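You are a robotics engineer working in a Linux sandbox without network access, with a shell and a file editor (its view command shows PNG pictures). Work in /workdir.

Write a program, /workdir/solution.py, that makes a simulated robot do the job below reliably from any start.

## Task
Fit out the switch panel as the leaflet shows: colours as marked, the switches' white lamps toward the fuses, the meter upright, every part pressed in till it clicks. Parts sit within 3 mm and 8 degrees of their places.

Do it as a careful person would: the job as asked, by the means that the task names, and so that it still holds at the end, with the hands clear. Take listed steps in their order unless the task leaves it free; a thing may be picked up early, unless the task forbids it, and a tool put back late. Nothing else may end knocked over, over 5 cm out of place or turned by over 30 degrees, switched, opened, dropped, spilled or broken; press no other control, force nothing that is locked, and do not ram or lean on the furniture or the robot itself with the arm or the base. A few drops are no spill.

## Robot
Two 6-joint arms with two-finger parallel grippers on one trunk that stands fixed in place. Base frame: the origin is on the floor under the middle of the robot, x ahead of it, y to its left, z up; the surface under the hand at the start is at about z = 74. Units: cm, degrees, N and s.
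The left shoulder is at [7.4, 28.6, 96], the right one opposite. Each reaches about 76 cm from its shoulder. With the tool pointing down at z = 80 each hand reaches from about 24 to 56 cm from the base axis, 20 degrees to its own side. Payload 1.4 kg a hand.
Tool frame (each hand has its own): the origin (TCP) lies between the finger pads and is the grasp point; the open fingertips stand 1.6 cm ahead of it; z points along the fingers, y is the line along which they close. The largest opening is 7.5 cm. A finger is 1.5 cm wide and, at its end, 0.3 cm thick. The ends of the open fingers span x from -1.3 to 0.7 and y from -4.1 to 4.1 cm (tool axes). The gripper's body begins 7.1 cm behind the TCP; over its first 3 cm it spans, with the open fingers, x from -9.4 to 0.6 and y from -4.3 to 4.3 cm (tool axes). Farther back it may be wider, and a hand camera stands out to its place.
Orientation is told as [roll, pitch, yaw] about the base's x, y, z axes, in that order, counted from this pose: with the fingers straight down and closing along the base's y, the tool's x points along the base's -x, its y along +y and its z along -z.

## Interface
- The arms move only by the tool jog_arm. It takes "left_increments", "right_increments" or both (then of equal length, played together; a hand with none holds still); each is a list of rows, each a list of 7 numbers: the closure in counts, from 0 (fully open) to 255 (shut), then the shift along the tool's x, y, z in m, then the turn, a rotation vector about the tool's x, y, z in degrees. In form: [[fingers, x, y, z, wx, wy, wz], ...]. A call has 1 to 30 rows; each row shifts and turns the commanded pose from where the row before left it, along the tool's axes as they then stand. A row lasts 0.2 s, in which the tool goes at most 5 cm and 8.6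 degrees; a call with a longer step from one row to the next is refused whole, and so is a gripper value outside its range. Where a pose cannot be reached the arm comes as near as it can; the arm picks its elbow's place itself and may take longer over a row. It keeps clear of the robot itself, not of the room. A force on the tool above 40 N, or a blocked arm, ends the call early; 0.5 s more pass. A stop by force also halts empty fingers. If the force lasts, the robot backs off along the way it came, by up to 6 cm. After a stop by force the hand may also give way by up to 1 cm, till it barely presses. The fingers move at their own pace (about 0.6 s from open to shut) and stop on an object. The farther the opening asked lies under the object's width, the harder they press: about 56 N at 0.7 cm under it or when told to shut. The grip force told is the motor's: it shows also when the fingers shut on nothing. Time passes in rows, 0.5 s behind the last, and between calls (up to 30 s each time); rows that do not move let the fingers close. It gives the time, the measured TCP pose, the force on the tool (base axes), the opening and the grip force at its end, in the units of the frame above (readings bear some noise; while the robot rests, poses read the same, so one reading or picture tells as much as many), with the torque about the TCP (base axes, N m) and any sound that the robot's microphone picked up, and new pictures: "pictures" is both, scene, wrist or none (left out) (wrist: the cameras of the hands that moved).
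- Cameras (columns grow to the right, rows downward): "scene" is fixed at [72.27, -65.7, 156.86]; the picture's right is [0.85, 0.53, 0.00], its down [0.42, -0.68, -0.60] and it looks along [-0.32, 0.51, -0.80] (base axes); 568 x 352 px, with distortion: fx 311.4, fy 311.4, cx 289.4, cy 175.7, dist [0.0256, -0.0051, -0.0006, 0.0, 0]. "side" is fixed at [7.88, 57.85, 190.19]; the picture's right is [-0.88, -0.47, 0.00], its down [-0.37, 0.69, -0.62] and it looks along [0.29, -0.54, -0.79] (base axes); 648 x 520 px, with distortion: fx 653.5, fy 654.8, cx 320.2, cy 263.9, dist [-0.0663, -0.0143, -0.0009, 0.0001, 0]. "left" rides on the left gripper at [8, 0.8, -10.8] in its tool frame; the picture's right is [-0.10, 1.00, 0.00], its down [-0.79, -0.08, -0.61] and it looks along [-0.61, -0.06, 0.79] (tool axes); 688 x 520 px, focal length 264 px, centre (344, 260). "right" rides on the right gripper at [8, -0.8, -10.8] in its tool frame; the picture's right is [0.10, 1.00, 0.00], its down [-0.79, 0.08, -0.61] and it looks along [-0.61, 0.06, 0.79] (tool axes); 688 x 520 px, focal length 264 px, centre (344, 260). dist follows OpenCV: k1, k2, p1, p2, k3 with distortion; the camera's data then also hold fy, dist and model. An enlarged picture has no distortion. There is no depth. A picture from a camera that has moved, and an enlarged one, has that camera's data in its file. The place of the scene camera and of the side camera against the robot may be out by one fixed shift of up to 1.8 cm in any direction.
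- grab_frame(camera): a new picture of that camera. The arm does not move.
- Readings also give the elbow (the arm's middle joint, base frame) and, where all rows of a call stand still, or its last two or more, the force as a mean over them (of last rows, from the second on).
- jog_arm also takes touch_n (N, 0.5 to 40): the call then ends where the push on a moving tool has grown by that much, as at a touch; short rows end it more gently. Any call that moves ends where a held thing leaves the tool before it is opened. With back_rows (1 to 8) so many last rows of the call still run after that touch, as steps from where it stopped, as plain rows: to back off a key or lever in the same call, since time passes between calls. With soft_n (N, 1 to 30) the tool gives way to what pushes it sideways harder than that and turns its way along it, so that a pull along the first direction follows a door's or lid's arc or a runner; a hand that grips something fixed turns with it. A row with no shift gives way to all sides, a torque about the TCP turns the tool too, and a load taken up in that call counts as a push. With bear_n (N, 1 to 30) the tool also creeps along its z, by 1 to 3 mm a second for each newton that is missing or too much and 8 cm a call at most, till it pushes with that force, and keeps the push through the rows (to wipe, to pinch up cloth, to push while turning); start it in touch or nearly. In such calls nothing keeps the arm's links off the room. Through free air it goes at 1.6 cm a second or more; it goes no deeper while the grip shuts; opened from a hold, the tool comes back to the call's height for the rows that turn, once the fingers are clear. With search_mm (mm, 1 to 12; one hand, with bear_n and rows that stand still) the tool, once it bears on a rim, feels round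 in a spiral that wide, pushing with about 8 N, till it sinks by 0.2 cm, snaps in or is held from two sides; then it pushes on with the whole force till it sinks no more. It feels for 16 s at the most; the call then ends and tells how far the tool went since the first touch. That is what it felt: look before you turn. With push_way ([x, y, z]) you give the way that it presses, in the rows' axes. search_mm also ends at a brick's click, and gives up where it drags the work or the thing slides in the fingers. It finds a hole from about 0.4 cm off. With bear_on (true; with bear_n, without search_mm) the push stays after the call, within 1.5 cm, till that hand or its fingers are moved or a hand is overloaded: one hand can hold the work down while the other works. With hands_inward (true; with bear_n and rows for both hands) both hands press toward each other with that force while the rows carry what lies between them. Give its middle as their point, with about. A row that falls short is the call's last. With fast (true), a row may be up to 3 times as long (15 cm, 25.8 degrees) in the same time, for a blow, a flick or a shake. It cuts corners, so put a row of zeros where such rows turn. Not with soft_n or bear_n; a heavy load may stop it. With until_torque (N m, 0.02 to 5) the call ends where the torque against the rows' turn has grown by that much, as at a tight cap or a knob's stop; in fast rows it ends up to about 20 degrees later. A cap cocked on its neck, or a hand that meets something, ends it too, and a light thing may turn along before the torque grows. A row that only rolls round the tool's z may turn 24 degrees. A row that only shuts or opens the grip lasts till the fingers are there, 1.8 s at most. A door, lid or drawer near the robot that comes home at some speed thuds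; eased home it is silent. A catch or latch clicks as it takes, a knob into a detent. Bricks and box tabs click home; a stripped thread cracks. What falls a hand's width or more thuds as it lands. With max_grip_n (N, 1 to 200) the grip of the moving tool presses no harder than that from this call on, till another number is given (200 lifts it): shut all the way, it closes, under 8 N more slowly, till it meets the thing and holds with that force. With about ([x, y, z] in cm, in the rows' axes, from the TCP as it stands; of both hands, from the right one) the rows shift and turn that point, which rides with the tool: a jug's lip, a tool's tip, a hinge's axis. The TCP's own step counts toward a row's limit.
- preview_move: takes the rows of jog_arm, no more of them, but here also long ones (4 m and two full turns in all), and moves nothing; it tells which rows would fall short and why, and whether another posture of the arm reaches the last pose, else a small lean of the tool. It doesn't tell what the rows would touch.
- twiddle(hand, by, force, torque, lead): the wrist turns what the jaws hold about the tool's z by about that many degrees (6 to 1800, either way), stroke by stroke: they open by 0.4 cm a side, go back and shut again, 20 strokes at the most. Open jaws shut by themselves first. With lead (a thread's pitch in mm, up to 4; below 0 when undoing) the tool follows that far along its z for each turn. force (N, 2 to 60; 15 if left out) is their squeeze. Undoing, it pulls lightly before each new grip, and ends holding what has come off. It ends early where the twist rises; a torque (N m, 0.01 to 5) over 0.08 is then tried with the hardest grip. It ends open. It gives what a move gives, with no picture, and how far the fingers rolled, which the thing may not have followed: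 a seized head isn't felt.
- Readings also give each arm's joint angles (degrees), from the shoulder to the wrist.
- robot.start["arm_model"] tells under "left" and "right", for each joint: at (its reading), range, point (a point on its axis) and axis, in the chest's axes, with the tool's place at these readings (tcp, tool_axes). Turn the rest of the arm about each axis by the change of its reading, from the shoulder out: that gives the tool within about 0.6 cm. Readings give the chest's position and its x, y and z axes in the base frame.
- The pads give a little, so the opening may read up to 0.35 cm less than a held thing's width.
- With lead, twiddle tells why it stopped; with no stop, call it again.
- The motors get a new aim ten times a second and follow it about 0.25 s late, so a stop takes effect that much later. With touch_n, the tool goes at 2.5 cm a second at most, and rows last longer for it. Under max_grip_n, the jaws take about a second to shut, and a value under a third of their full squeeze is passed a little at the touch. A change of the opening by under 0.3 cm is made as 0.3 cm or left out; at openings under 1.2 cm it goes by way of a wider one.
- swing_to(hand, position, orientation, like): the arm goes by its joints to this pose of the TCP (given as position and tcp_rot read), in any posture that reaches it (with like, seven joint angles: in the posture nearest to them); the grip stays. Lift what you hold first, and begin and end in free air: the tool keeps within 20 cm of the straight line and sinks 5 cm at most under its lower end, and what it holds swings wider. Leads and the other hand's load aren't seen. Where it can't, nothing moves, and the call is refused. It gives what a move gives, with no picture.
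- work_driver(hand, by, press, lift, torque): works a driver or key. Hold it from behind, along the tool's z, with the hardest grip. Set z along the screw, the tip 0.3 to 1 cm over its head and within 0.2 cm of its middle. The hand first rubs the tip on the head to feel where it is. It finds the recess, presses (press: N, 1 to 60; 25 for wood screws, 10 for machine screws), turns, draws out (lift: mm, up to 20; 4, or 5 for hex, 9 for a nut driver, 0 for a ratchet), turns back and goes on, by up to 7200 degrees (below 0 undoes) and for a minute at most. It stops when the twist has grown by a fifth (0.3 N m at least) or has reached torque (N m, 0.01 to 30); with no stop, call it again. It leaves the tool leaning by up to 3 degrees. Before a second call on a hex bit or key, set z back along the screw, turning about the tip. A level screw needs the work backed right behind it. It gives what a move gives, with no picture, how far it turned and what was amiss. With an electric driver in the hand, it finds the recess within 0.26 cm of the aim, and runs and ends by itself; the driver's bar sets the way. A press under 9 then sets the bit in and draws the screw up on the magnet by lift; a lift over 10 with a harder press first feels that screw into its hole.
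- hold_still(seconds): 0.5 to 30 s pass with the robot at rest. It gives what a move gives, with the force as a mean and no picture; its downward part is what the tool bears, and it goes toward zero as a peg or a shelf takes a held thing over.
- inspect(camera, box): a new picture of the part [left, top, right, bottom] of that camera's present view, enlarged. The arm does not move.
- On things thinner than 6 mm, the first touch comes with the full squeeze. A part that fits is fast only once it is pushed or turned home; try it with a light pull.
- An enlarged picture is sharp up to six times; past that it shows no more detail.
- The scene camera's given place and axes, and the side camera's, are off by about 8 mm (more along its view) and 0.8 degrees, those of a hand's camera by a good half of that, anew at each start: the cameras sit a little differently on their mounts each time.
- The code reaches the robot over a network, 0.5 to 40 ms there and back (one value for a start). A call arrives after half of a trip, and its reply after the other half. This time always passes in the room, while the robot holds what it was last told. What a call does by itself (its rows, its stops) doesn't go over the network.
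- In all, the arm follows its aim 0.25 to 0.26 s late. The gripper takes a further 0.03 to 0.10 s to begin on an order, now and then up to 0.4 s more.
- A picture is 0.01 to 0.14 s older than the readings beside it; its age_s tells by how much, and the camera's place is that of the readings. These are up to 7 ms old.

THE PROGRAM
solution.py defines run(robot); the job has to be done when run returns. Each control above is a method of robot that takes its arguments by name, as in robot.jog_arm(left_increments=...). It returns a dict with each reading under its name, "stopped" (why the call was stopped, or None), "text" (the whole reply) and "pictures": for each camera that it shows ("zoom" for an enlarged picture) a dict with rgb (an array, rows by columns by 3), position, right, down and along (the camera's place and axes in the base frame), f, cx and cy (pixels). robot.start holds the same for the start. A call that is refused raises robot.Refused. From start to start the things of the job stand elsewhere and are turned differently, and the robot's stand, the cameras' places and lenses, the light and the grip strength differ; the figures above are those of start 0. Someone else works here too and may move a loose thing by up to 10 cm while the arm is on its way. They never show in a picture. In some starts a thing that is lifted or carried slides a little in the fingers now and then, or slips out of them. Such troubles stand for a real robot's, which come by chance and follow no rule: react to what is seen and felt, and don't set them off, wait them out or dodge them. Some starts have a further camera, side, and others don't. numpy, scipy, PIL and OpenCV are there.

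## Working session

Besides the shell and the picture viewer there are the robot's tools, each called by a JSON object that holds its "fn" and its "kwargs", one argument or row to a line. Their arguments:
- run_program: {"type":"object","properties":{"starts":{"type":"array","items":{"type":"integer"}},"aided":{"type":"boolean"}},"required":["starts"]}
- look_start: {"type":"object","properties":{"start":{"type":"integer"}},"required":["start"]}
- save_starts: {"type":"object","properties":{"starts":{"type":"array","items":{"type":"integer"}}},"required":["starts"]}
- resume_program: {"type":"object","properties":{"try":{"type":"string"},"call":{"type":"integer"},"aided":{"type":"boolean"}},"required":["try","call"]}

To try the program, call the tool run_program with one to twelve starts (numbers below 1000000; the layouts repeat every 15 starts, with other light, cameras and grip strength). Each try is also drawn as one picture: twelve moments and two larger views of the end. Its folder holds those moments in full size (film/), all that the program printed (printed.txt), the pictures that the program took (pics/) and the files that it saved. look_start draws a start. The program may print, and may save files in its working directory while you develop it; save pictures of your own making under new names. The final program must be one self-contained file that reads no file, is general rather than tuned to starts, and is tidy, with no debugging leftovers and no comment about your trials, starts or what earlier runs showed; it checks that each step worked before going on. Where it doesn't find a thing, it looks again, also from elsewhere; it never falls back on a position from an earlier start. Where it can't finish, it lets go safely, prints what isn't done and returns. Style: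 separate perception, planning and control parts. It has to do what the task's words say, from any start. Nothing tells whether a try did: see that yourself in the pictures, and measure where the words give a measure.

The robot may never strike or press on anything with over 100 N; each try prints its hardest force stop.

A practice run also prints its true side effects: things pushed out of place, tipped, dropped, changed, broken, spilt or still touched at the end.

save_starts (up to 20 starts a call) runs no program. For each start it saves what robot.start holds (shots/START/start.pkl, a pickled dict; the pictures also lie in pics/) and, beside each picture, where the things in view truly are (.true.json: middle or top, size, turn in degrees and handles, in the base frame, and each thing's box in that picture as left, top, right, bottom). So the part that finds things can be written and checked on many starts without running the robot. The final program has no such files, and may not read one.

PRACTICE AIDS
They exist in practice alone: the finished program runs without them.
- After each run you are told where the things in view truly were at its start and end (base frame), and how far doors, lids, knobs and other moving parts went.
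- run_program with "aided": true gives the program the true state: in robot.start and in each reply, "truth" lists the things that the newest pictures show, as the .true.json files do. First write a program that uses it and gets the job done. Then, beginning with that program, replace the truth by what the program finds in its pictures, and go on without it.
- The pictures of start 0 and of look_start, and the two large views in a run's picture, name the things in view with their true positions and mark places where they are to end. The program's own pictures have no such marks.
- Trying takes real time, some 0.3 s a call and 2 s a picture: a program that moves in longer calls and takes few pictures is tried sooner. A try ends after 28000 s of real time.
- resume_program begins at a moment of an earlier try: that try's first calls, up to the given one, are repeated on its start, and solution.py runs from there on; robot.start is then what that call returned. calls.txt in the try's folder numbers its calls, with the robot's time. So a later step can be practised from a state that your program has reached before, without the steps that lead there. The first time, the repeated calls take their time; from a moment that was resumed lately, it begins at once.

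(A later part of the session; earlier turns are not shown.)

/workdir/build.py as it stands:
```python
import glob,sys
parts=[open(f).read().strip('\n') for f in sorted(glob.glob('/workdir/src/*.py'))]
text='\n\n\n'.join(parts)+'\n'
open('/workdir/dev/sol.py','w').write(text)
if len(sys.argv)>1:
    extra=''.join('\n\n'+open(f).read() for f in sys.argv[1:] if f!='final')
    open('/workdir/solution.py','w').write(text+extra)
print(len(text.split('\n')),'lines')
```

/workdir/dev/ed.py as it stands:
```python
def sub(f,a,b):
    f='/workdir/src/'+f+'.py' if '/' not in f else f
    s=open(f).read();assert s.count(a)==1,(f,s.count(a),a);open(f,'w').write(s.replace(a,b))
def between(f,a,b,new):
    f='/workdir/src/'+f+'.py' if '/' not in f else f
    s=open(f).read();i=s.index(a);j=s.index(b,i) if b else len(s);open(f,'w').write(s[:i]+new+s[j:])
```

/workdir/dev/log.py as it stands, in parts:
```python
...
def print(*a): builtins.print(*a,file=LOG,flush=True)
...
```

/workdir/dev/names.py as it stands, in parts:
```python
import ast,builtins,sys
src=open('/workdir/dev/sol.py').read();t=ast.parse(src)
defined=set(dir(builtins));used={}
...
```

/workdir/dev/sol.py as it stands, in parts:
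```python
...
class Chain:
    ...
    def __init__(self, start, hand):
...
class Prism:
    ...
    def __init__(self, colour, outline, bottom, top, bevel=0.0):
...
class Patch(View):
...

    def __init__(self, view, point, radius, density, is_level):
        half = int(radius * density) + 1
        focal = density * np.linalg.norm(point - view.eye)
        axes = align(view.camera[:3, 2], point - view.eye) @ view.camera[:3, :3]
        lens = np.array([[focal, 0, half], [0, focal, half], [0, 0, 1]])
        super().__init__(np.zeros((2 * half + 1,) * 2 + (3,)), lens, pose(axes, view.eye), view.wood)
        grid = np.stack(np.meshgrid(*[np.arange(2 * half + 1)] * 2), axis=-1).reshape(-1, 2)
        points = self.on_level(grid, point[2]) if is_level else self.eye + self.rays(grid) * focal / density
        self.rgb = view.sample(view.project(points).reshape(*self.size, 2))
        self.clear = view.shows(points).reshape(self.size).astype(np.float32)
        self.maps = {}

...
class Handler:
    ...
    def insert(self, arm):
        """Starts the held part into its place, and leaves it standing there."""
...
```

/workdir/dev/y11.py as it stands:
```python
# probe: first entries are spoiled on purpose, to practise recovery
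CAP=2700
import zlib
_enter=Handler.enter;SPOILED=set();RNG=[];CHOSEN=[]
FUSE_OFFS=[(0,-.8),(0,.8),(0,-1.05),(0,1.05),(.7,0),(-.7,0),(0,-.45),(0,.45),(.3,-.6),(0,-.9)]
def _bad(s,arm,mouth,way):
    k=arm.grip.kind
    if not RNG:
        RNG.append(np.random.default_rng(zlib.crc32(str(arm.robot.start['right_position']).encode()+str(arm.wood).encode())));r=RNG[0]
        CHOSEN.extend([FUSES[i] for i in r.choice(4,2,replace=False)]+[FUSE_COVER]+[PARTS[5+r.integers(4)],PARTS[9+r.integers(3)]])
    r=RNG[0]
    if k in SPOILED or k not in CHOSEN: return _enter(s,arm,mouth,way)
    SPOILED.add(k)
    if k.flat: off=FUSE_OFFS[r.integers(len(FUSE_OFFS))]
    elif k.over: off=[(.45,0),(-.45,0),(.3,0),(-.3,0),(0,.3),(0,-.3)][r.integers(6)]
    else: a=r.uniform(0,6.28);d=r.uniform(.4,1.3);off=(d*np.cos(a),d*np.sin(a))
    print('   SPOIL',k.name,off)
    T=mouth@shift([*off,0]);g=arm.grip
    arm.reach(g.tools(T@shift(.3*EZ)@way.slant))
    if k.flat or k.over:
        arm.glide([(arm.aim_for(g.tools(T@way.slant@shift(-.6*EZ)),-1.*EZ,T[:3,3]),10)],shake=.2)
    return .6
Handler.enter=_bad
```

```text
truly, at the end (base frame, cm): yellow panel switch middle [50.6, 16.7, 75.2], turned 16.0 degrees; orange panel fuse middle [37.1, -15.8, 74.2], turned 108.0 degrees; blue panel switch middle [40.4, 12.7, 75.2], turned 5.0 degrees; red panel fuse middle [60.6, -9.2, 74.2], turned -150.0 degrees; green panel switch middle [60.5, 7.4, 75.2], turned -120.0 degrees; blue panel fuse middle [40.6, -25.5, 74.2], turned -73.0 degrees; red panel switch middle [42.3, 35.9, 75.2], turned 64.0 degrees; yellow panel fuse middle [66.6, -41.6, 74.2], turned -54.0 degrees; volt meter middle [65.3, -35.3, 75.4], turned -130.0 degrees; round power outlet middle [33.4, -23.6, 75.5], turned -89.0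 degrees; master key middle [28.3, -34.8, 74.9], turned -25.0 degrees; fuse cover middle [74.2, 18.6, 75.2], turned 134.0 degrees; switch panel middle [48.5, -5.0, 76.4], turned -90.0 degrees
Traceback (most recent call last):
  File "solution.py", line 2912, in run
    try: _run(Counted(robot))
         ~~~~^^^^^^^^^^^^^^^^
  File "solution.py", line 2796, in run
    left_over = Job(robot).work()
  File "solution.py", line 2786, in work
    if any(self.attempt(self.survey) for _ in range(3)):
       ~~~^^^^^^^^^^^^^^^^^^^^^^^^^^^^^^^^^^^^^^^^^^^^^
  File "solution.py", line 2786, in <genexpr>
    if any(self.attempt(self.survey) for _ in range(3)):
           ~~~~~~~~~~~~^^^^^^^^^^^^^
  File "solution.py", line 2868, in _attempt
    return _att(J,logged,*a)
  File "solution.py", line 2704, in attempt
    if self.works(step, *arguments):
       ~~~~~~~~~~^^^^^^^^^^^^^^^^^^
  File "solution.py", line 2696, in works
    step(*arguments)
    ~~~~^^^^^^^^^^^^
  File "solution.py", line 2863, in logged
    try: step(*a)
         ~~~~^^^^
  File "solution.py", line 2713, in survey
    self.lookout.stand_by()
    ~~~~~~~~~~~~~~~~~~~~~^^
  File "solution.py", line 2228, in stand_by
    self.sight_fingertips(arm)
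    ~~~~~~~~~~~~~~~~~~~~~^^^^^
  File "solution.py", line 2263, in sight_fingertips
    ray = find_fingertip(arm.look_at(apply(arm.tool, [tip])), arm.tool, tip)
  File "solution.py", line 873, in find_fingertip
    patch = Patch(view, apply(tool, tip), 1.0, 100)
TypeError: Patch.__init__() missing 1 required positional argument: 'is_level'

start 75: the program crashed; ended at 12 s after 7 calls; force stops 0; side effects: none; picture: runs/033_start75/film.png
truly, at the start (base frame, cm): yellow panel switch middle [40.3, 19.5, 75.2], turned -166.0 degrees; orange panel fuse middle [60.8, -14.7, 74.2], turned 112.0 degrees; blue panel switch middle [34.3, -2.0, 75.2], turned 66.0 degrees; red panel fuse middle [66.6, -45.4, 74.2], turned 127.0 degrees; green panel switch middle [49.9, 25.4, 75.2], turned 95.0 degrees; blue panel fuse middle [47.5, -31.6, 74.2], turned 180.0 degrees; red panel switch middle [63.3, 0.7, 75.2], turned -47.0 degrees; yellow panel fuse middle [29.2, -27.2, 74.2], turned -131.0 degrees; volt meter middle [36.2, -38.8, 75.4], turned 109.0 degrees; round power outlet middle [46.8, -46.1, 75.5], turned -113.0 degrees; master key middle [53.5, -32.0, 74.9], turned -1.0 degrees; fuse cover middle [65.6, 18.2, 75.2], turned -97.0 degrees; switch panel middle [48.5, -10.0, 76.4], turned -90.0 degrees
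truly, at the end (base frame, cm): yellow panel switch middle [40.3, 19.5, 75.2], turned -166.0 degrees; orange panel fuse middle [60.8, -14.7, 74.2], turned 112.0 degrees; blue panel switch middle [34.3, -2.0, 75.2], turned 66.0 degrees; red panel fuse middle [66.6, -45.4, 74.2], turned 127.0 degrees; green panel switch middle [49.9, 25.4, 75.2], turned 95.0 degrees; blue panel fuse middle [47.5, -31.6, 74.2], turned 180.0 degrees; red panel switch middle [63.3, 0.7, 75.2], turned -47.0 degrees; yellow panel fuse middle [29.2, -27.2, 74.2], turned -131.0 degrees; volt meter middle [36.2, -38.8, 75.4], turned 109.0 degrees; round power outlet middle [46.8, -46.1, 75.5], turned -113.0 degrees; master key middle [53.5, -32.0, 74.9], turned -1.0 degrees; fuse cover middle [65.6, 18.2, 75.2], turned -97.0 degrees; switch panel middle [48.5, -10.0, 76.4], turned -90.0 degrees
Traceback (most recent call last):
  File "solution.py", line 2912, in run
    try: _run(Counted(robot))
         ~~~~^^^^^^^^^^^^^^^^
  File "solution.py", line 2796, in run
    left_over = Job(robot).work()
  File "solution.py", line 2786, in work
    if any(self.attempt(self.survey) for _ in range(3)):
       ~~~^^^^^^^^^^^^^^^^^^^^^^^^^^^^^^^^^^^^^^^^^^^^^
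  File "solution.py", line 2786, in <genexpr>
    if any(self.attempt(self.survey) for _ in range(3)):
           ~~~~~~~~~~~~^^^^^^^^^^^^^
  File "solution.py", line 2868, in _attempt
    return _att(J,logged,*a)
  File "solution.py", line 2704, in attempt
    if self.works(step, *arguments):
       ~~~~~~~~~~^^^^^^^^^^^^^^^^^^
  File "solution.py", line 2696, in works
    step(*arguments)
    ~~~~^^^^^^^^^^^^
  File "solution.py", line 2863, in logged
    try: step(*a)
         ~~~~^^^^
  File "solution.py", line 2713, in survey
    self.lookout.stand_by()
    ~~~~~~~~~~~~~~~~~~~~~^^
  File "solution.py", line 2228, in stand_by
    self.sight_fingertips(arm)
    ~~~~~~~~~~~~~~~~~~~~~^^^^^
  File "solution.py", line 2263, in sight_fingertips
    ray = find_fingertip(arm.look_at(apply(arm.tool, [tip])), arm.tool, tip)
  File "solution.py", line 873, in find_fingertip
    patch = Patch(view, apply(tool, tip), 1.0, 100)
TypeError: Patch.__init__() missing 1 required positional argument: 'is_level'
```

```bash
cd /workdir && python3 - <<'EOF'
import sys; sys.path.insert(0,'/workdir/dev')
from ed import *
sub('e_vision','def __init__(self, view, point, radius, density, is_level):','def __init__(self, view, point, radius, density, is_level=False):')
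EOF
cat > dev/arity.py <<'EOF'
import ast,inspect,sys
sys.path.insert(0,'/workdir/dev');import sol
tree=ast.parse(open('/workdir/dev/sol.py').read());G=vars(sol);bad=0;n=0
methods={}
for c in G.values():
    if inspect.isclass(c) and c.__module__=='sol':
        for k,f in vars(c).items():
            if inspect.isfunction(f): methods.setdefault(k,[]).append(f)
for node in ast.walk(tree):
    if not isinstance(node,ast.Call) or any(isinstance(a,ast.Starred) for a in node.args) or any(k.arg is None for k in node.keywords): continue
    args=[0]*len(node.args);kw={k.arg:0 for k in node.keywords}
    if isinstance(node.func,ast.Name) and getattr(G.get(node.func.id),'__module__',0)=='sol' and not (inspect.isclass(G[node.func.id]) and issubclass(G[node.func.id],Exception)): fs=[(G[node.func.id],args)]
    elif isinstance(node.func,ast.Attribute) and node.func.attr in methods: fs=[(f,[0]+args) for f in methods[node.func.attr]]
    else: continue
    def ok(f,a):
        try: inspect.signature(f).bind(*a,**kw);return True
        except TypeError: return False
    n+=1
    if not any(ok(f,a) for f,a in fs): bad+=1;print('line',node.lineno,ast.unparse(node)[:100])
print(n,'calls checked,',bad,'doubtful')
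EOF
python3 build.py dev/log.py dev/spy.py dev/y11.py && python3 dev/arity.py && python3 dev/names.py
```

```text
2801 lines
966 calls checked, 0 doubtful
undefined []
unused []
unread attrs []
long lines 0
```

```bash
cd /workdir && ls runs | tail -20 && wc -l src/* && cat dev/y11.py && cat build.py
```

```text
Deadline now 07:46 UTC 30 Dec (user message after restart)
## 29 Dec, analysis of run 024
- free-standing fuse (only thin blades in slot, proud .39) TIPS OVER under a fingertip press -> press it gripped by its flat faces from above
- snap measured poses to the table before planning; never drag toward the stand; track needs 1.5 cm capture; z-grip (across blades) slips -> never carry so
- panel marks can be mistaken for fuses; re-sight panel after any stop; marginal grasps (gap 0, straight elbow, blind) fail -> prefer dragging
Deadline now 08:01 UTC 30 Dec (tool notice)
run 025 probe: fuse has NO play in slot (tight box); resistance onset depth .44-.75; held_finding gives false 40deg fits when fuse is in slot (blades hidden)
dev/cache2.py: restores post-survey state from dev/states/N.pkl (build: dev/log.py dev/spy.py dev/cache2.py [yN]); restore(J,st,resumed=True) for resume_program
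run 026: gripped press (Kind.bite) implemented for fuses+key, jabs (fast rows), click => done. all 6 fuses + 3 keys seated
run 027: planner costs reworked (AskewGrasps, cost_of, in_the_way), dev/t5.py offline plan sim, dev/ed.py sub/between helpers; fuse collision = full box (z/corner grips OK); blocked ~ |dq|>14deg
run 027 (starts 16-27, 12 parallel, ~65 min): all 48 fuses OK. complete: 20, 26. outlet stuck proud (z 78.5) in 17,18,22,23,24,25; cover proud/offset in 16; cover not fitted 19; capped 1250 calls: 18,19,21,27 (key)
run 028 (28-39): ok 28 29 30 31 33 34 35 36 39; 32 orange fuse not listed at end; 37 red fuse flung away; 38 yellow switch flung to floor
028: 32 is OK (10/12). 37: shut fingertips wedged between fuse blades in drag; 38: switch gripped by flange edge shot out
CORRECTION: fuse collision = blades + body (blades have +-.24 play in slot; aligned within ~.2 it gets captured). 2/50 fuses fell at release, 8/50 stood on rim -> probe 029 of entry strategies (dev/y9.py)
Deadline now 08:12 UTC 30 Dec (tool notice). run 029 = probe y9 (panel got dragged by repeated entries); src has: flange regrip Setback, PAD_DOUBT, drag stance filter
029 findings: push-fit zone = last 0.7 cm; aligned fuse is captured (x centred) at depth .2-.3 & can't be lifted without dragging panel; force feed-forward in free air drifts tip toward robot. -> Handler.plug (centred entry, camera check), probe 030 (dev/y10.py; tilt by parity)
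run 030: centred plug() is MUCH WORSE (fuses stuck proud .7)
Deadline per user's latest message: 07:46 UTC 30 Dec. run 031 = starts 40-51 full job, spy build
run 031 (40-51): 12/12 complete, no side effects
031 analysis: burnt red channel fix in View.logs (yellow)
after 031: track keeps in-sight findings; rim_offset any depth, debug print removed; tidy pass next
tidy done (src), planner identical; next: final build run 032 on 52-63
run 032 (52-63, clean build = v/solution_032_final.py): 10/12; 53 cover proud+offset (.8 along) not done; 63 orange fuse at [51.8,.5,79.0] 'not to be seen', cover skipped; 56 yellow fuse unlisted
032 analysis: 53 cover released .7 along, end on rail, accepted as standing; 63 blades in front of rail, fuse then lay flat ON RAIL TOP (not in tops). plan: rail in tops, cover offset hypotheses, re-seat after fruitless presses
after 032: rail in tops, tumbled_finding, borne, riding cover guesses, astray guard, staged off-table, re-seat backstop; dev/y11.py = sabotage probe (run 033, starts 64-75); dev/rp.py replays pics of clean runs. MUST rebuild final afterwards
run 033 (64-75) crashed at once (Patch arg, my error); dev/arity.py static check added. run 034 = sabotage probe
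032_start56
032_start57
032_start58
032_start59
032_start60
032_start61
032_start62
032_start63
033_start64
033_start65
033_start66
033_start67
033_start68
033_start69
033_start70
033_start71
033_start72
033_start73
033_start74
033_start75
   108 src/a_geometry.py
   128 src/b_kinematics.py
   111 src/c_models.py
   198 src/d_catalogue.py
   289 src/e_vision.py
    88 src/f1_calibration.py
   104 src/f2_finding.py
   186 src/f3_recognising.py
   151 src/g1_routes.py
   124 src/g2_grasps.py
   299 src/g3_transfers.py
   158 src/g4_touches.py
   193 src/h_control.py
   274 src/i_looking.py
   238 src/j_handling.py
   123 src/k_job.py
  2772 total
# probe: first entries are spoiled on purpose, to practise recovery
CAP=2700
import zlib
_enter=Handler.enter;SPOILED=set();RNG=[];CHOSEN=[]
FUSE_OFFS=[(0,-.8),(0,.8),(0,-1.05),(0,1.05),(.7,0),(-.7,0),(0,-.45),(0,.45),(.3,-.6),(0,-.9)]
def _bad(s,arm,mouth,way):
    k=arm.grip.kind
    if not RNG:
        RNG.append(np.random.default_rng(zlib.crc32(str(arm.robot.start['right_position']).encode()+str(arm.wood).encode())));r=RNG[0]
        CHOSEN.extend([FUSES[i] for i in r.choice(4,2,replace=False)]+[FUSE_COVER]+[PARTS[5+r.integers(4)],PARTS[9+r.integers(3)]])
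    r=RNG[0]
    if k in SPOILED or k not in CHOSEN: return _enter(s,arm,mouth,way)
    SPOILED.add(k)
    if k.flat: off=FUSE_OFFS[r.integers(len(FUSE_OFFS))]
    elif k.over: off=[(.45,0),(-.45,0),(.3,0),(-.3,0),(0,.3),(0,-.3)][r.integers(6)]
    else: a=r.uniform(0,6.28);d=r.uniform(.4,1.3);off=(d*np.cos(a),d*np.sin(a))
    print('   SPOIL',k.name,off)
    T=mouth@shift([*off,0]);g=arm.grip
    arm.reach(g.tools(T@shift(.3*EZ)@way.slant))
    if k.flat or k.over:
        arm.glide([(arm.aim_for(g.tools(T@way.slant@shift(-.6*EZ)),-1.*EZ,T[:3,3]),10)],shake=.2)
    return .6
Handler.enter=_bad
import glob,sys
parts=[open(f).read().strip('\n') for f in sorted(glob.glob('/workdir/src/*.py'))]
text='\n\n\n'.join(parts)+'\n'
open('/workdir/dev/sol.py','w').write(text)
if len(sys.argv)>1:
    extra=''.join('\n\n'+open(f).read() for f in sys.argv[1:] if f!='final')
    open('/workdir/solution.py','w').write(text+extra)
print(len(text.split('\n')),'lines')
```

```bash
cd /workdir && python3 build.py dev/log.py dev/spy.py dev/y11.py && python3 dev/names.py && python3 dev/arity.py; cat src/i_looking.py
```

```text
2801 lines
undefined []
unused []
unread attrs []
long lines 0
966 calls checked, 0 doubtful
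# =============================================================================================
# The job: going about and looking
# =============================================================================================

PARKED = {hand: np.array([SIDE[hand] * 35, -12, 88, 72, 0, 0]) for hand in HANDS}
BENCH = np.array([[x, y, TABLE + 0.3] for x in np.arange(24, 80, 1.5) for y in np.arange(-64, 48, 2.0)])
PANEL_SPOTS = np.array([[x, y, 0] for x in (-13.5, -8, 0, 8, 13.5) for y in (-6.8, 6.8)], float)


class Lookout:
    """Moves the arms through free air, one at a time, and keeps the scene up to date."""

    def __init__(self, robot):
        self.arms = {}
        self.arms.update({hand: Arm(robot, hand, self.arms) for hand in HANDS})
        self.chains = [arm.chain for arm in self.arms.values()]
        self.scene = Scene()
        self.active = None

    def park(self):
        if self.active:
            self.go(self.active, PARKED[self.active.hand], settle=False)
            self.active = None

    def room(self, arm):
        load = apply(arm.grip.pose, arm.grip.kind.skin) if arm.grip else None
        return Room(arm.chain, self.scene.bodies(), arm.opening, load)

    def go(self, arm, q, settle=True):
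        """Takes an arm to these joint angles, after the other has made room."""
        if self.active is not arm:
            self.park()
            self.active = arm
        route = self.room(arm).route(arm.aim + SAG, q) if joint_margin(q) >= 0 else None
        if route is None:
            raise Setback("there is no free way")
        arm.move(route, settle, step=2.5 if arm.grip else 3.8)

    def viewpoints(self, arm, points, distances, elevations, without=None):
        """Free joint angles from which the hand's camera shows these points, and the shares shown."""
        q = gazes(arm.chain, points.mean(axis=0), distances, elevations, range(0, 360, 30))
        q = q[self.room(arm).gap(q) > 3]
        blinds = self.scene.blinds(without) if without else []
        shares = in_sight(arm.chain, q, points, blinds, arm.opening, arm.framing()).mean(axis=1)
        kept = shares >= max(0.88 * shares.max(initial=0), 0.4)
        return q[kept], shares[kept]

    def overlook(self, arm, x, y):
        """A wide view of the bench around a place, from high above and from the arm's side."""
        target = np.array([x, y, TABLE])
        way = heading(arm.chain.base[:3, 3] - target)
        q = gazes(arm.chain, target, (34, 40, 46), (50, 60, 70, 80), [way], [18])
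        q = q[self.room(arm).gap(q) > 5]
        if not len(q):
            raise Setback("there is no viewpoint")
        eyes = apply(arm.chain.tool(q), arm.chain.mount[:3, 3])
        self.go(arm, q[np.argmin(np.abs(q[:, 5]) + 3 * np.linalg.norm(eyes - target - 42 * EZ, axis=1))])
        return arm.look()

    def stand_by(self):
        """Draws both arms in, and has each camera learn the bench's colour."""
        for arm in self.arms.values():
            arm.reset_aim()
            arm.move([PARKED[arm.hand]], settle=False)
        for arm in self.arms.values():
            arm.wood = wood_colour(self.overlook(arm, 45, SIDE[arm.hand] * 25).rgb)
            self.sight_fingertips(arm)

    def seek_panel(self, within=0.0):
        """Finds the panel from high above; a known pose is kept if it holds within so many cm."""
        scene = self.scene
        first, second = HANDS if self.active is self.arms["left"] else HANDS[::-1]
        for y, hand in ((0, first), (0, second), (-25, "right"), (25, "left")):
            view = self.overlook(self.arms[hand], 50, y)
            seen = near_panel(scene.panel, view.with_blinds(scene.part_blinds())) if scene.surveyed else None
            if seen is None:
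                fit = find_panel(panel_with(tuple(scene.fitted)), view)
                seen = fit and fit.pose
            if seen is not None:
                seen = levelled(seen)
                if not within or np.abs(apply(seen - scene.panel, PANEL_SPOTS)).max() > within:
                    scene.panel = seen
                return
        raise Setback("the panel is not to be seen")

    def sight_panel(self, arm, lost):
        guess = self.scene.panel
        for anew in (lost, True):
            if anew:
                fit = find_panel(PANEL, arm.look())
                guess = fit.pose if fit else guess
            view = arm.look_at(apply(guess, PANEL.vertices), 14)
            fit = fit_shape(PANEL, guess, [view], [4, 4, 4, 3, 3, 3],
                            (1.5, 1, 0.7, 0.4, 0.25, 0.15, 0.08, 0.06))
            if fit.share > 0.6 and fit.count > 250:
                return Sighting(arm.chain, arm.q, fit)
        return None

    def sight_fingertips(self, arm):
        for side in {-1, 1} - {np.sign(tip[1]) for tip, _ in arm.chain.fingertips}:
            tip = np.array([0.6, side * (arm.opening / 2 + 0.185), 1.58])
            ray = find_fingertip(arm.look_at(apply(arm.tool, [tip])), arm.tool, tip)
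            if ray is not None:
                arm.chain.fingertips.append((tip, ray))

    def calibrate_arms(self):
        """Has each arm view the panel from many sides; again if the sightings do not agree."""
        for _ in range(3):
            self.seek_panel()
            sightings = []
            for arm in self.arms.values():
                known, spots = [], apply(self.scene.panel, PANEL_SPOTS)
                choices, _ = self.viewpoints(arm, spots, (19, 26, 33), (42, 60, 78))
                for _ in range(14):
                    q = most_telling(arm.chain, known, choices)
                    choices = choices[np.abs(choices - q).max(axis=1) > 1]
                    self.go(arm, q)
                    sighting = self.sight_panel(arm, lost=not known)
                    self.sight_fingertips(arm)
                    if sighting:
                        known.append(q)
                        sightings.append(sighting)
                        self.scene.panel = calibrate(sightings, self.scene.panel)
                    if len(known) == 10:
                        break
            if sum(sighting.miss(self.scene.panel) < 0.6 for sighting in sightings) >= 17:
                return
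        raise Setback("the arms could not be calibrated")

    def survey_furniture(self):
        """Finds the leaflet and the wooden block."""
        scene, views = self.scene, []
        for places in (((62, 32), (62, 5), (62, -15), (66, -45)), ((45, -45), (40, -10), (40, 5), (42, 35))):
            views += [self.overlook(self.arms["left" if y > 0 else "right"], x, y) for x, y in places]
            leaflet = find_leaflet(views)
            if leaflet is not None:
                scene.others[LEAFLET] = leaflet
                wooden_block = find_wooden_block(views, scene.blinds(without=WOODEN_BLOCK))
                if wooden_block is not None:
                    scene.others[WOODEN_BLOCK] = wooden_block
                    return
        if LEAFLET not in scene.others:
            raise Setback("the leaflet is not to be seen")

    def search_views(self, interest):
        """Wide views, one after another, each of the most that is still of interest on the bench."""
        blinds, choices = self.scene.blinds(), []
        for arm in self.arms.values():
            foot = arm.chain.base[:3, 3]
            targets = [(x, foot[1] + y, TABLE) for x in (32, 44, 56, 66) for y in range(-30, 31, 12)]
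            q = np.concatenate([gazes(arm.chain, target, [34], (55, 75), range(0, 360, 45), [18])
                                for target in targets])
            q = q[self.room(arm).gap(q) > 4]
            q = q[::len(q) // 250 + 1]
            eyes = apply(arm.chain.tool(q), arm.chain.mount[:3, 3])
            sights = (in_sight(arm.chain, q, BENCH, blinds, arm.opening, arm.framing())
                      * ramp(np.linalg.norm(BENCH - eyes[:, None], axis=2), 60, 38))
            choices += zip([arm] * len(q), q, sights)
        while True:
            gains = [sight @ interest * (1.4 if arm is self.active else 1) for arm, _, sight in choices]
            arm, q, sight = choices[np.argmax(gains)]
            interest = interest * 0.05 ** sight
            try:
                self.go(arm, q)
                yield arm, arm.look()
            except Setback as setback:
                print(f"A viewpoint is left out: {setback}")
                yield arm, None

    def seek(self, kinds, near=None, count=14):
        """Searches the bench for these parts, first around a place where they may be."""
        scene, examined, interest = self.scene, [], np.ones(len(BENCH))
        if near is not None:
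            interest /= (1 + np.sum((BENCH - near)[:, :2] ** 2, axis=1) / 60) ** 2
        for arm, view in itertools.islice(self.search_views(interest), count):
            colours = {colour for kind in kinds if kind not in scene.loose for colour in kind.colours}
            blinds = scene.part_blinds() + scene.print_blinds()
            for colour, place, on_wood in find_blobs(view, colours, blinds) if view else ():
                missing = [kind for kind in kinds if kind not in scene.loose and colour in kind.colours]
                on_panel = ray_entry(scene.tops()[0][1], view.eye, place[None], 0.5)[0] < 1
                if (missing and np.linalg.norm(place - view.eye) < 58
                        and (near is not None and colour != "black" if on_panel else on_wood)
                        and gap_to(scene.part_bodies(), np.r_[place, 0][None]) > 0.5
                        and sum(c == colour and np.linalg.norm(p - place) < 2 for c, p in examined) < 3):
                    examined.append((colour, place))
                    self.examine(arm, missing, place, 2)
            if all(kind in scene.loose for kind in kinds):
                return

    def examine(self, arm, kinds, place, slack):
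        """Takes an enlarged picture of a place, and notes the part that lies there."""
        reach = 1.2 * max(kind.shape.radius for kind in kinds) + slack
        view = arm.look_at(place + corners([-reach, -reach, 0], [reach, reach, 1]) * [0.8, 0.8, 1])
        blinds = self.scene.blinds(without=kinds[0])
        finding = recognise(kinds, view.with_blinds(blinds), place, slack, self.scene.tops())
        if finding:
            self.scene.loose[finding.kind] = grounded(finding.kind, finding.pose)
        return finding

    def close_views(self, kind, points, elevations, count=3):
        """Gives a hand that sees these points: where it stands, and then from one new side after another."""
        arm, choices = self.active, []
        if arm:
            framing = arm.framing().with_blinds(self.scene.blinds(without=kind))
            way = framing.eye - points.mean(axis=0)
            if (np.linalg.norm(way) < 25 and angle_between(way, EZ) < 72
                    and np.mean(framing.shows(points, 20, 0.2)) > 0.75):
                yield arm
        for arm in self.arms.values():
            q, shares = self.viewpoints(arm, points, (18, 26, 36), elevations, without=kind)
            ways = apply(arm.chain.tool(q), arm.chain.mount[:3, 3]) - points.mean(axis=0)
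            costs = (np.abs(q - arm.q).max(axis=1) / 60 + np.linalg.norm(ways, axis=1) / 10 - 6 * shares
                     + 1.5 * (arm is not self.active))
            choices += zip(costs, [arm] * len(q), q, ways)
        for _ in range(count if choices else 0):
            _, arm, q, way = min(choices, key=lambda choice: choice[0])
            choices = [(cost + 3 * (angle_between(way, other) < 35), *rest, other)
                       for cost, *rest, other in choices]
            self.go(arm, q)
            yield arm

    def follow(self, arm, kind, expected):
        """The fit of a part that lies about as expected and in good sight, or None."""
        view = arm.look_at(apply(expected, kind.corners), 14).with_blinds(self.scene.blinds())
        finding = best_of(track(kind, T, view) for T in either_way(kind, expected))
        return finding if finding.sure and finding.in_sight > 0.6 else None

    def measure(self, kind):
        """Finds out how a loose part lies, beginning where it is expected."""
        scene = self.scene
        expected = scene.loose.pop(kind, None)
        if expected is not None:
            scene.lost[kind] = apply(expected, kind.shape.centre)
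        near = scene.lost.get(kind)
        if near is not None:
            around = near + corners([-2, -2, 0], [2, 2, 0.5])
            points = around if expected is None else apply(expected, kind.skin)
            upper = points[points[:, 2] > points[:, 2].mean()]
            for arm in self.close_views(kind, upper, (55, 70, 85), count=1):
                finding = None if expected is None else self.follow(arm, kind, expected)
                if (finding is None or finding.share < 0.8) and self.examine(arm, [kind], near, 3.5):
                    return
                if finding:
                    scene.loose[kind] = grounded(kind, finding.pose)
                    return
        self.seek([kind], near)
        if kind not in scene.loose:
            raise Setback(f"the {kind.name} is not to be seen")

    def measure_fitted(self, kind):
        """Finds out how a part stands in its place; if it does not, it counts as loose or lost."""
        scene = self.scene
        place = scene.panel @ scene.fitted[kind]
        points, stuck = apply(place, kind.skin), []
        for arm in self.close_views(kind, points[points[:, 2] > points[:, 2].max() - 0.3], (40, 55)):
            reach = kind.shape.radius + 3
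            view = arm.look_at(place[:3, 3] + corners([-reach, -reach, 0.8], [reach, reach, 2]))
            panel = near_panel(scene.panel, view.with_blinds(scene.part_blinds()))
            if panel is None:
                panel = near_panel(scene.panel, arm.look().with_blinds(scene.part_blinds()))
            if panel is None:
                raise Setback("the panel is not where it was")
            scene.panel, view = levelled(panel), view.with_blinds(scene.blinds(without=kind))
            finding = plugged_finding(kind, panel, view)
            if finding.sure and stands_in(kind, inv(panel) @ finding.pose):
                scene.fitted[kind] = inv(panel) @ finding.pose
                return
            stuck += [finding, stuck_finding(kind, panel, view)]
        del scene.fitted[kind]
        scene.lost[kind] = apply(place, kind.shape.centre)
        finding = best_of(finding for finding in stuck if finding.sure)
        if finding:
            scene.loose[kind] = finding.pose
        raise Setback(f"the {kind.name} does not stand in its place")
```

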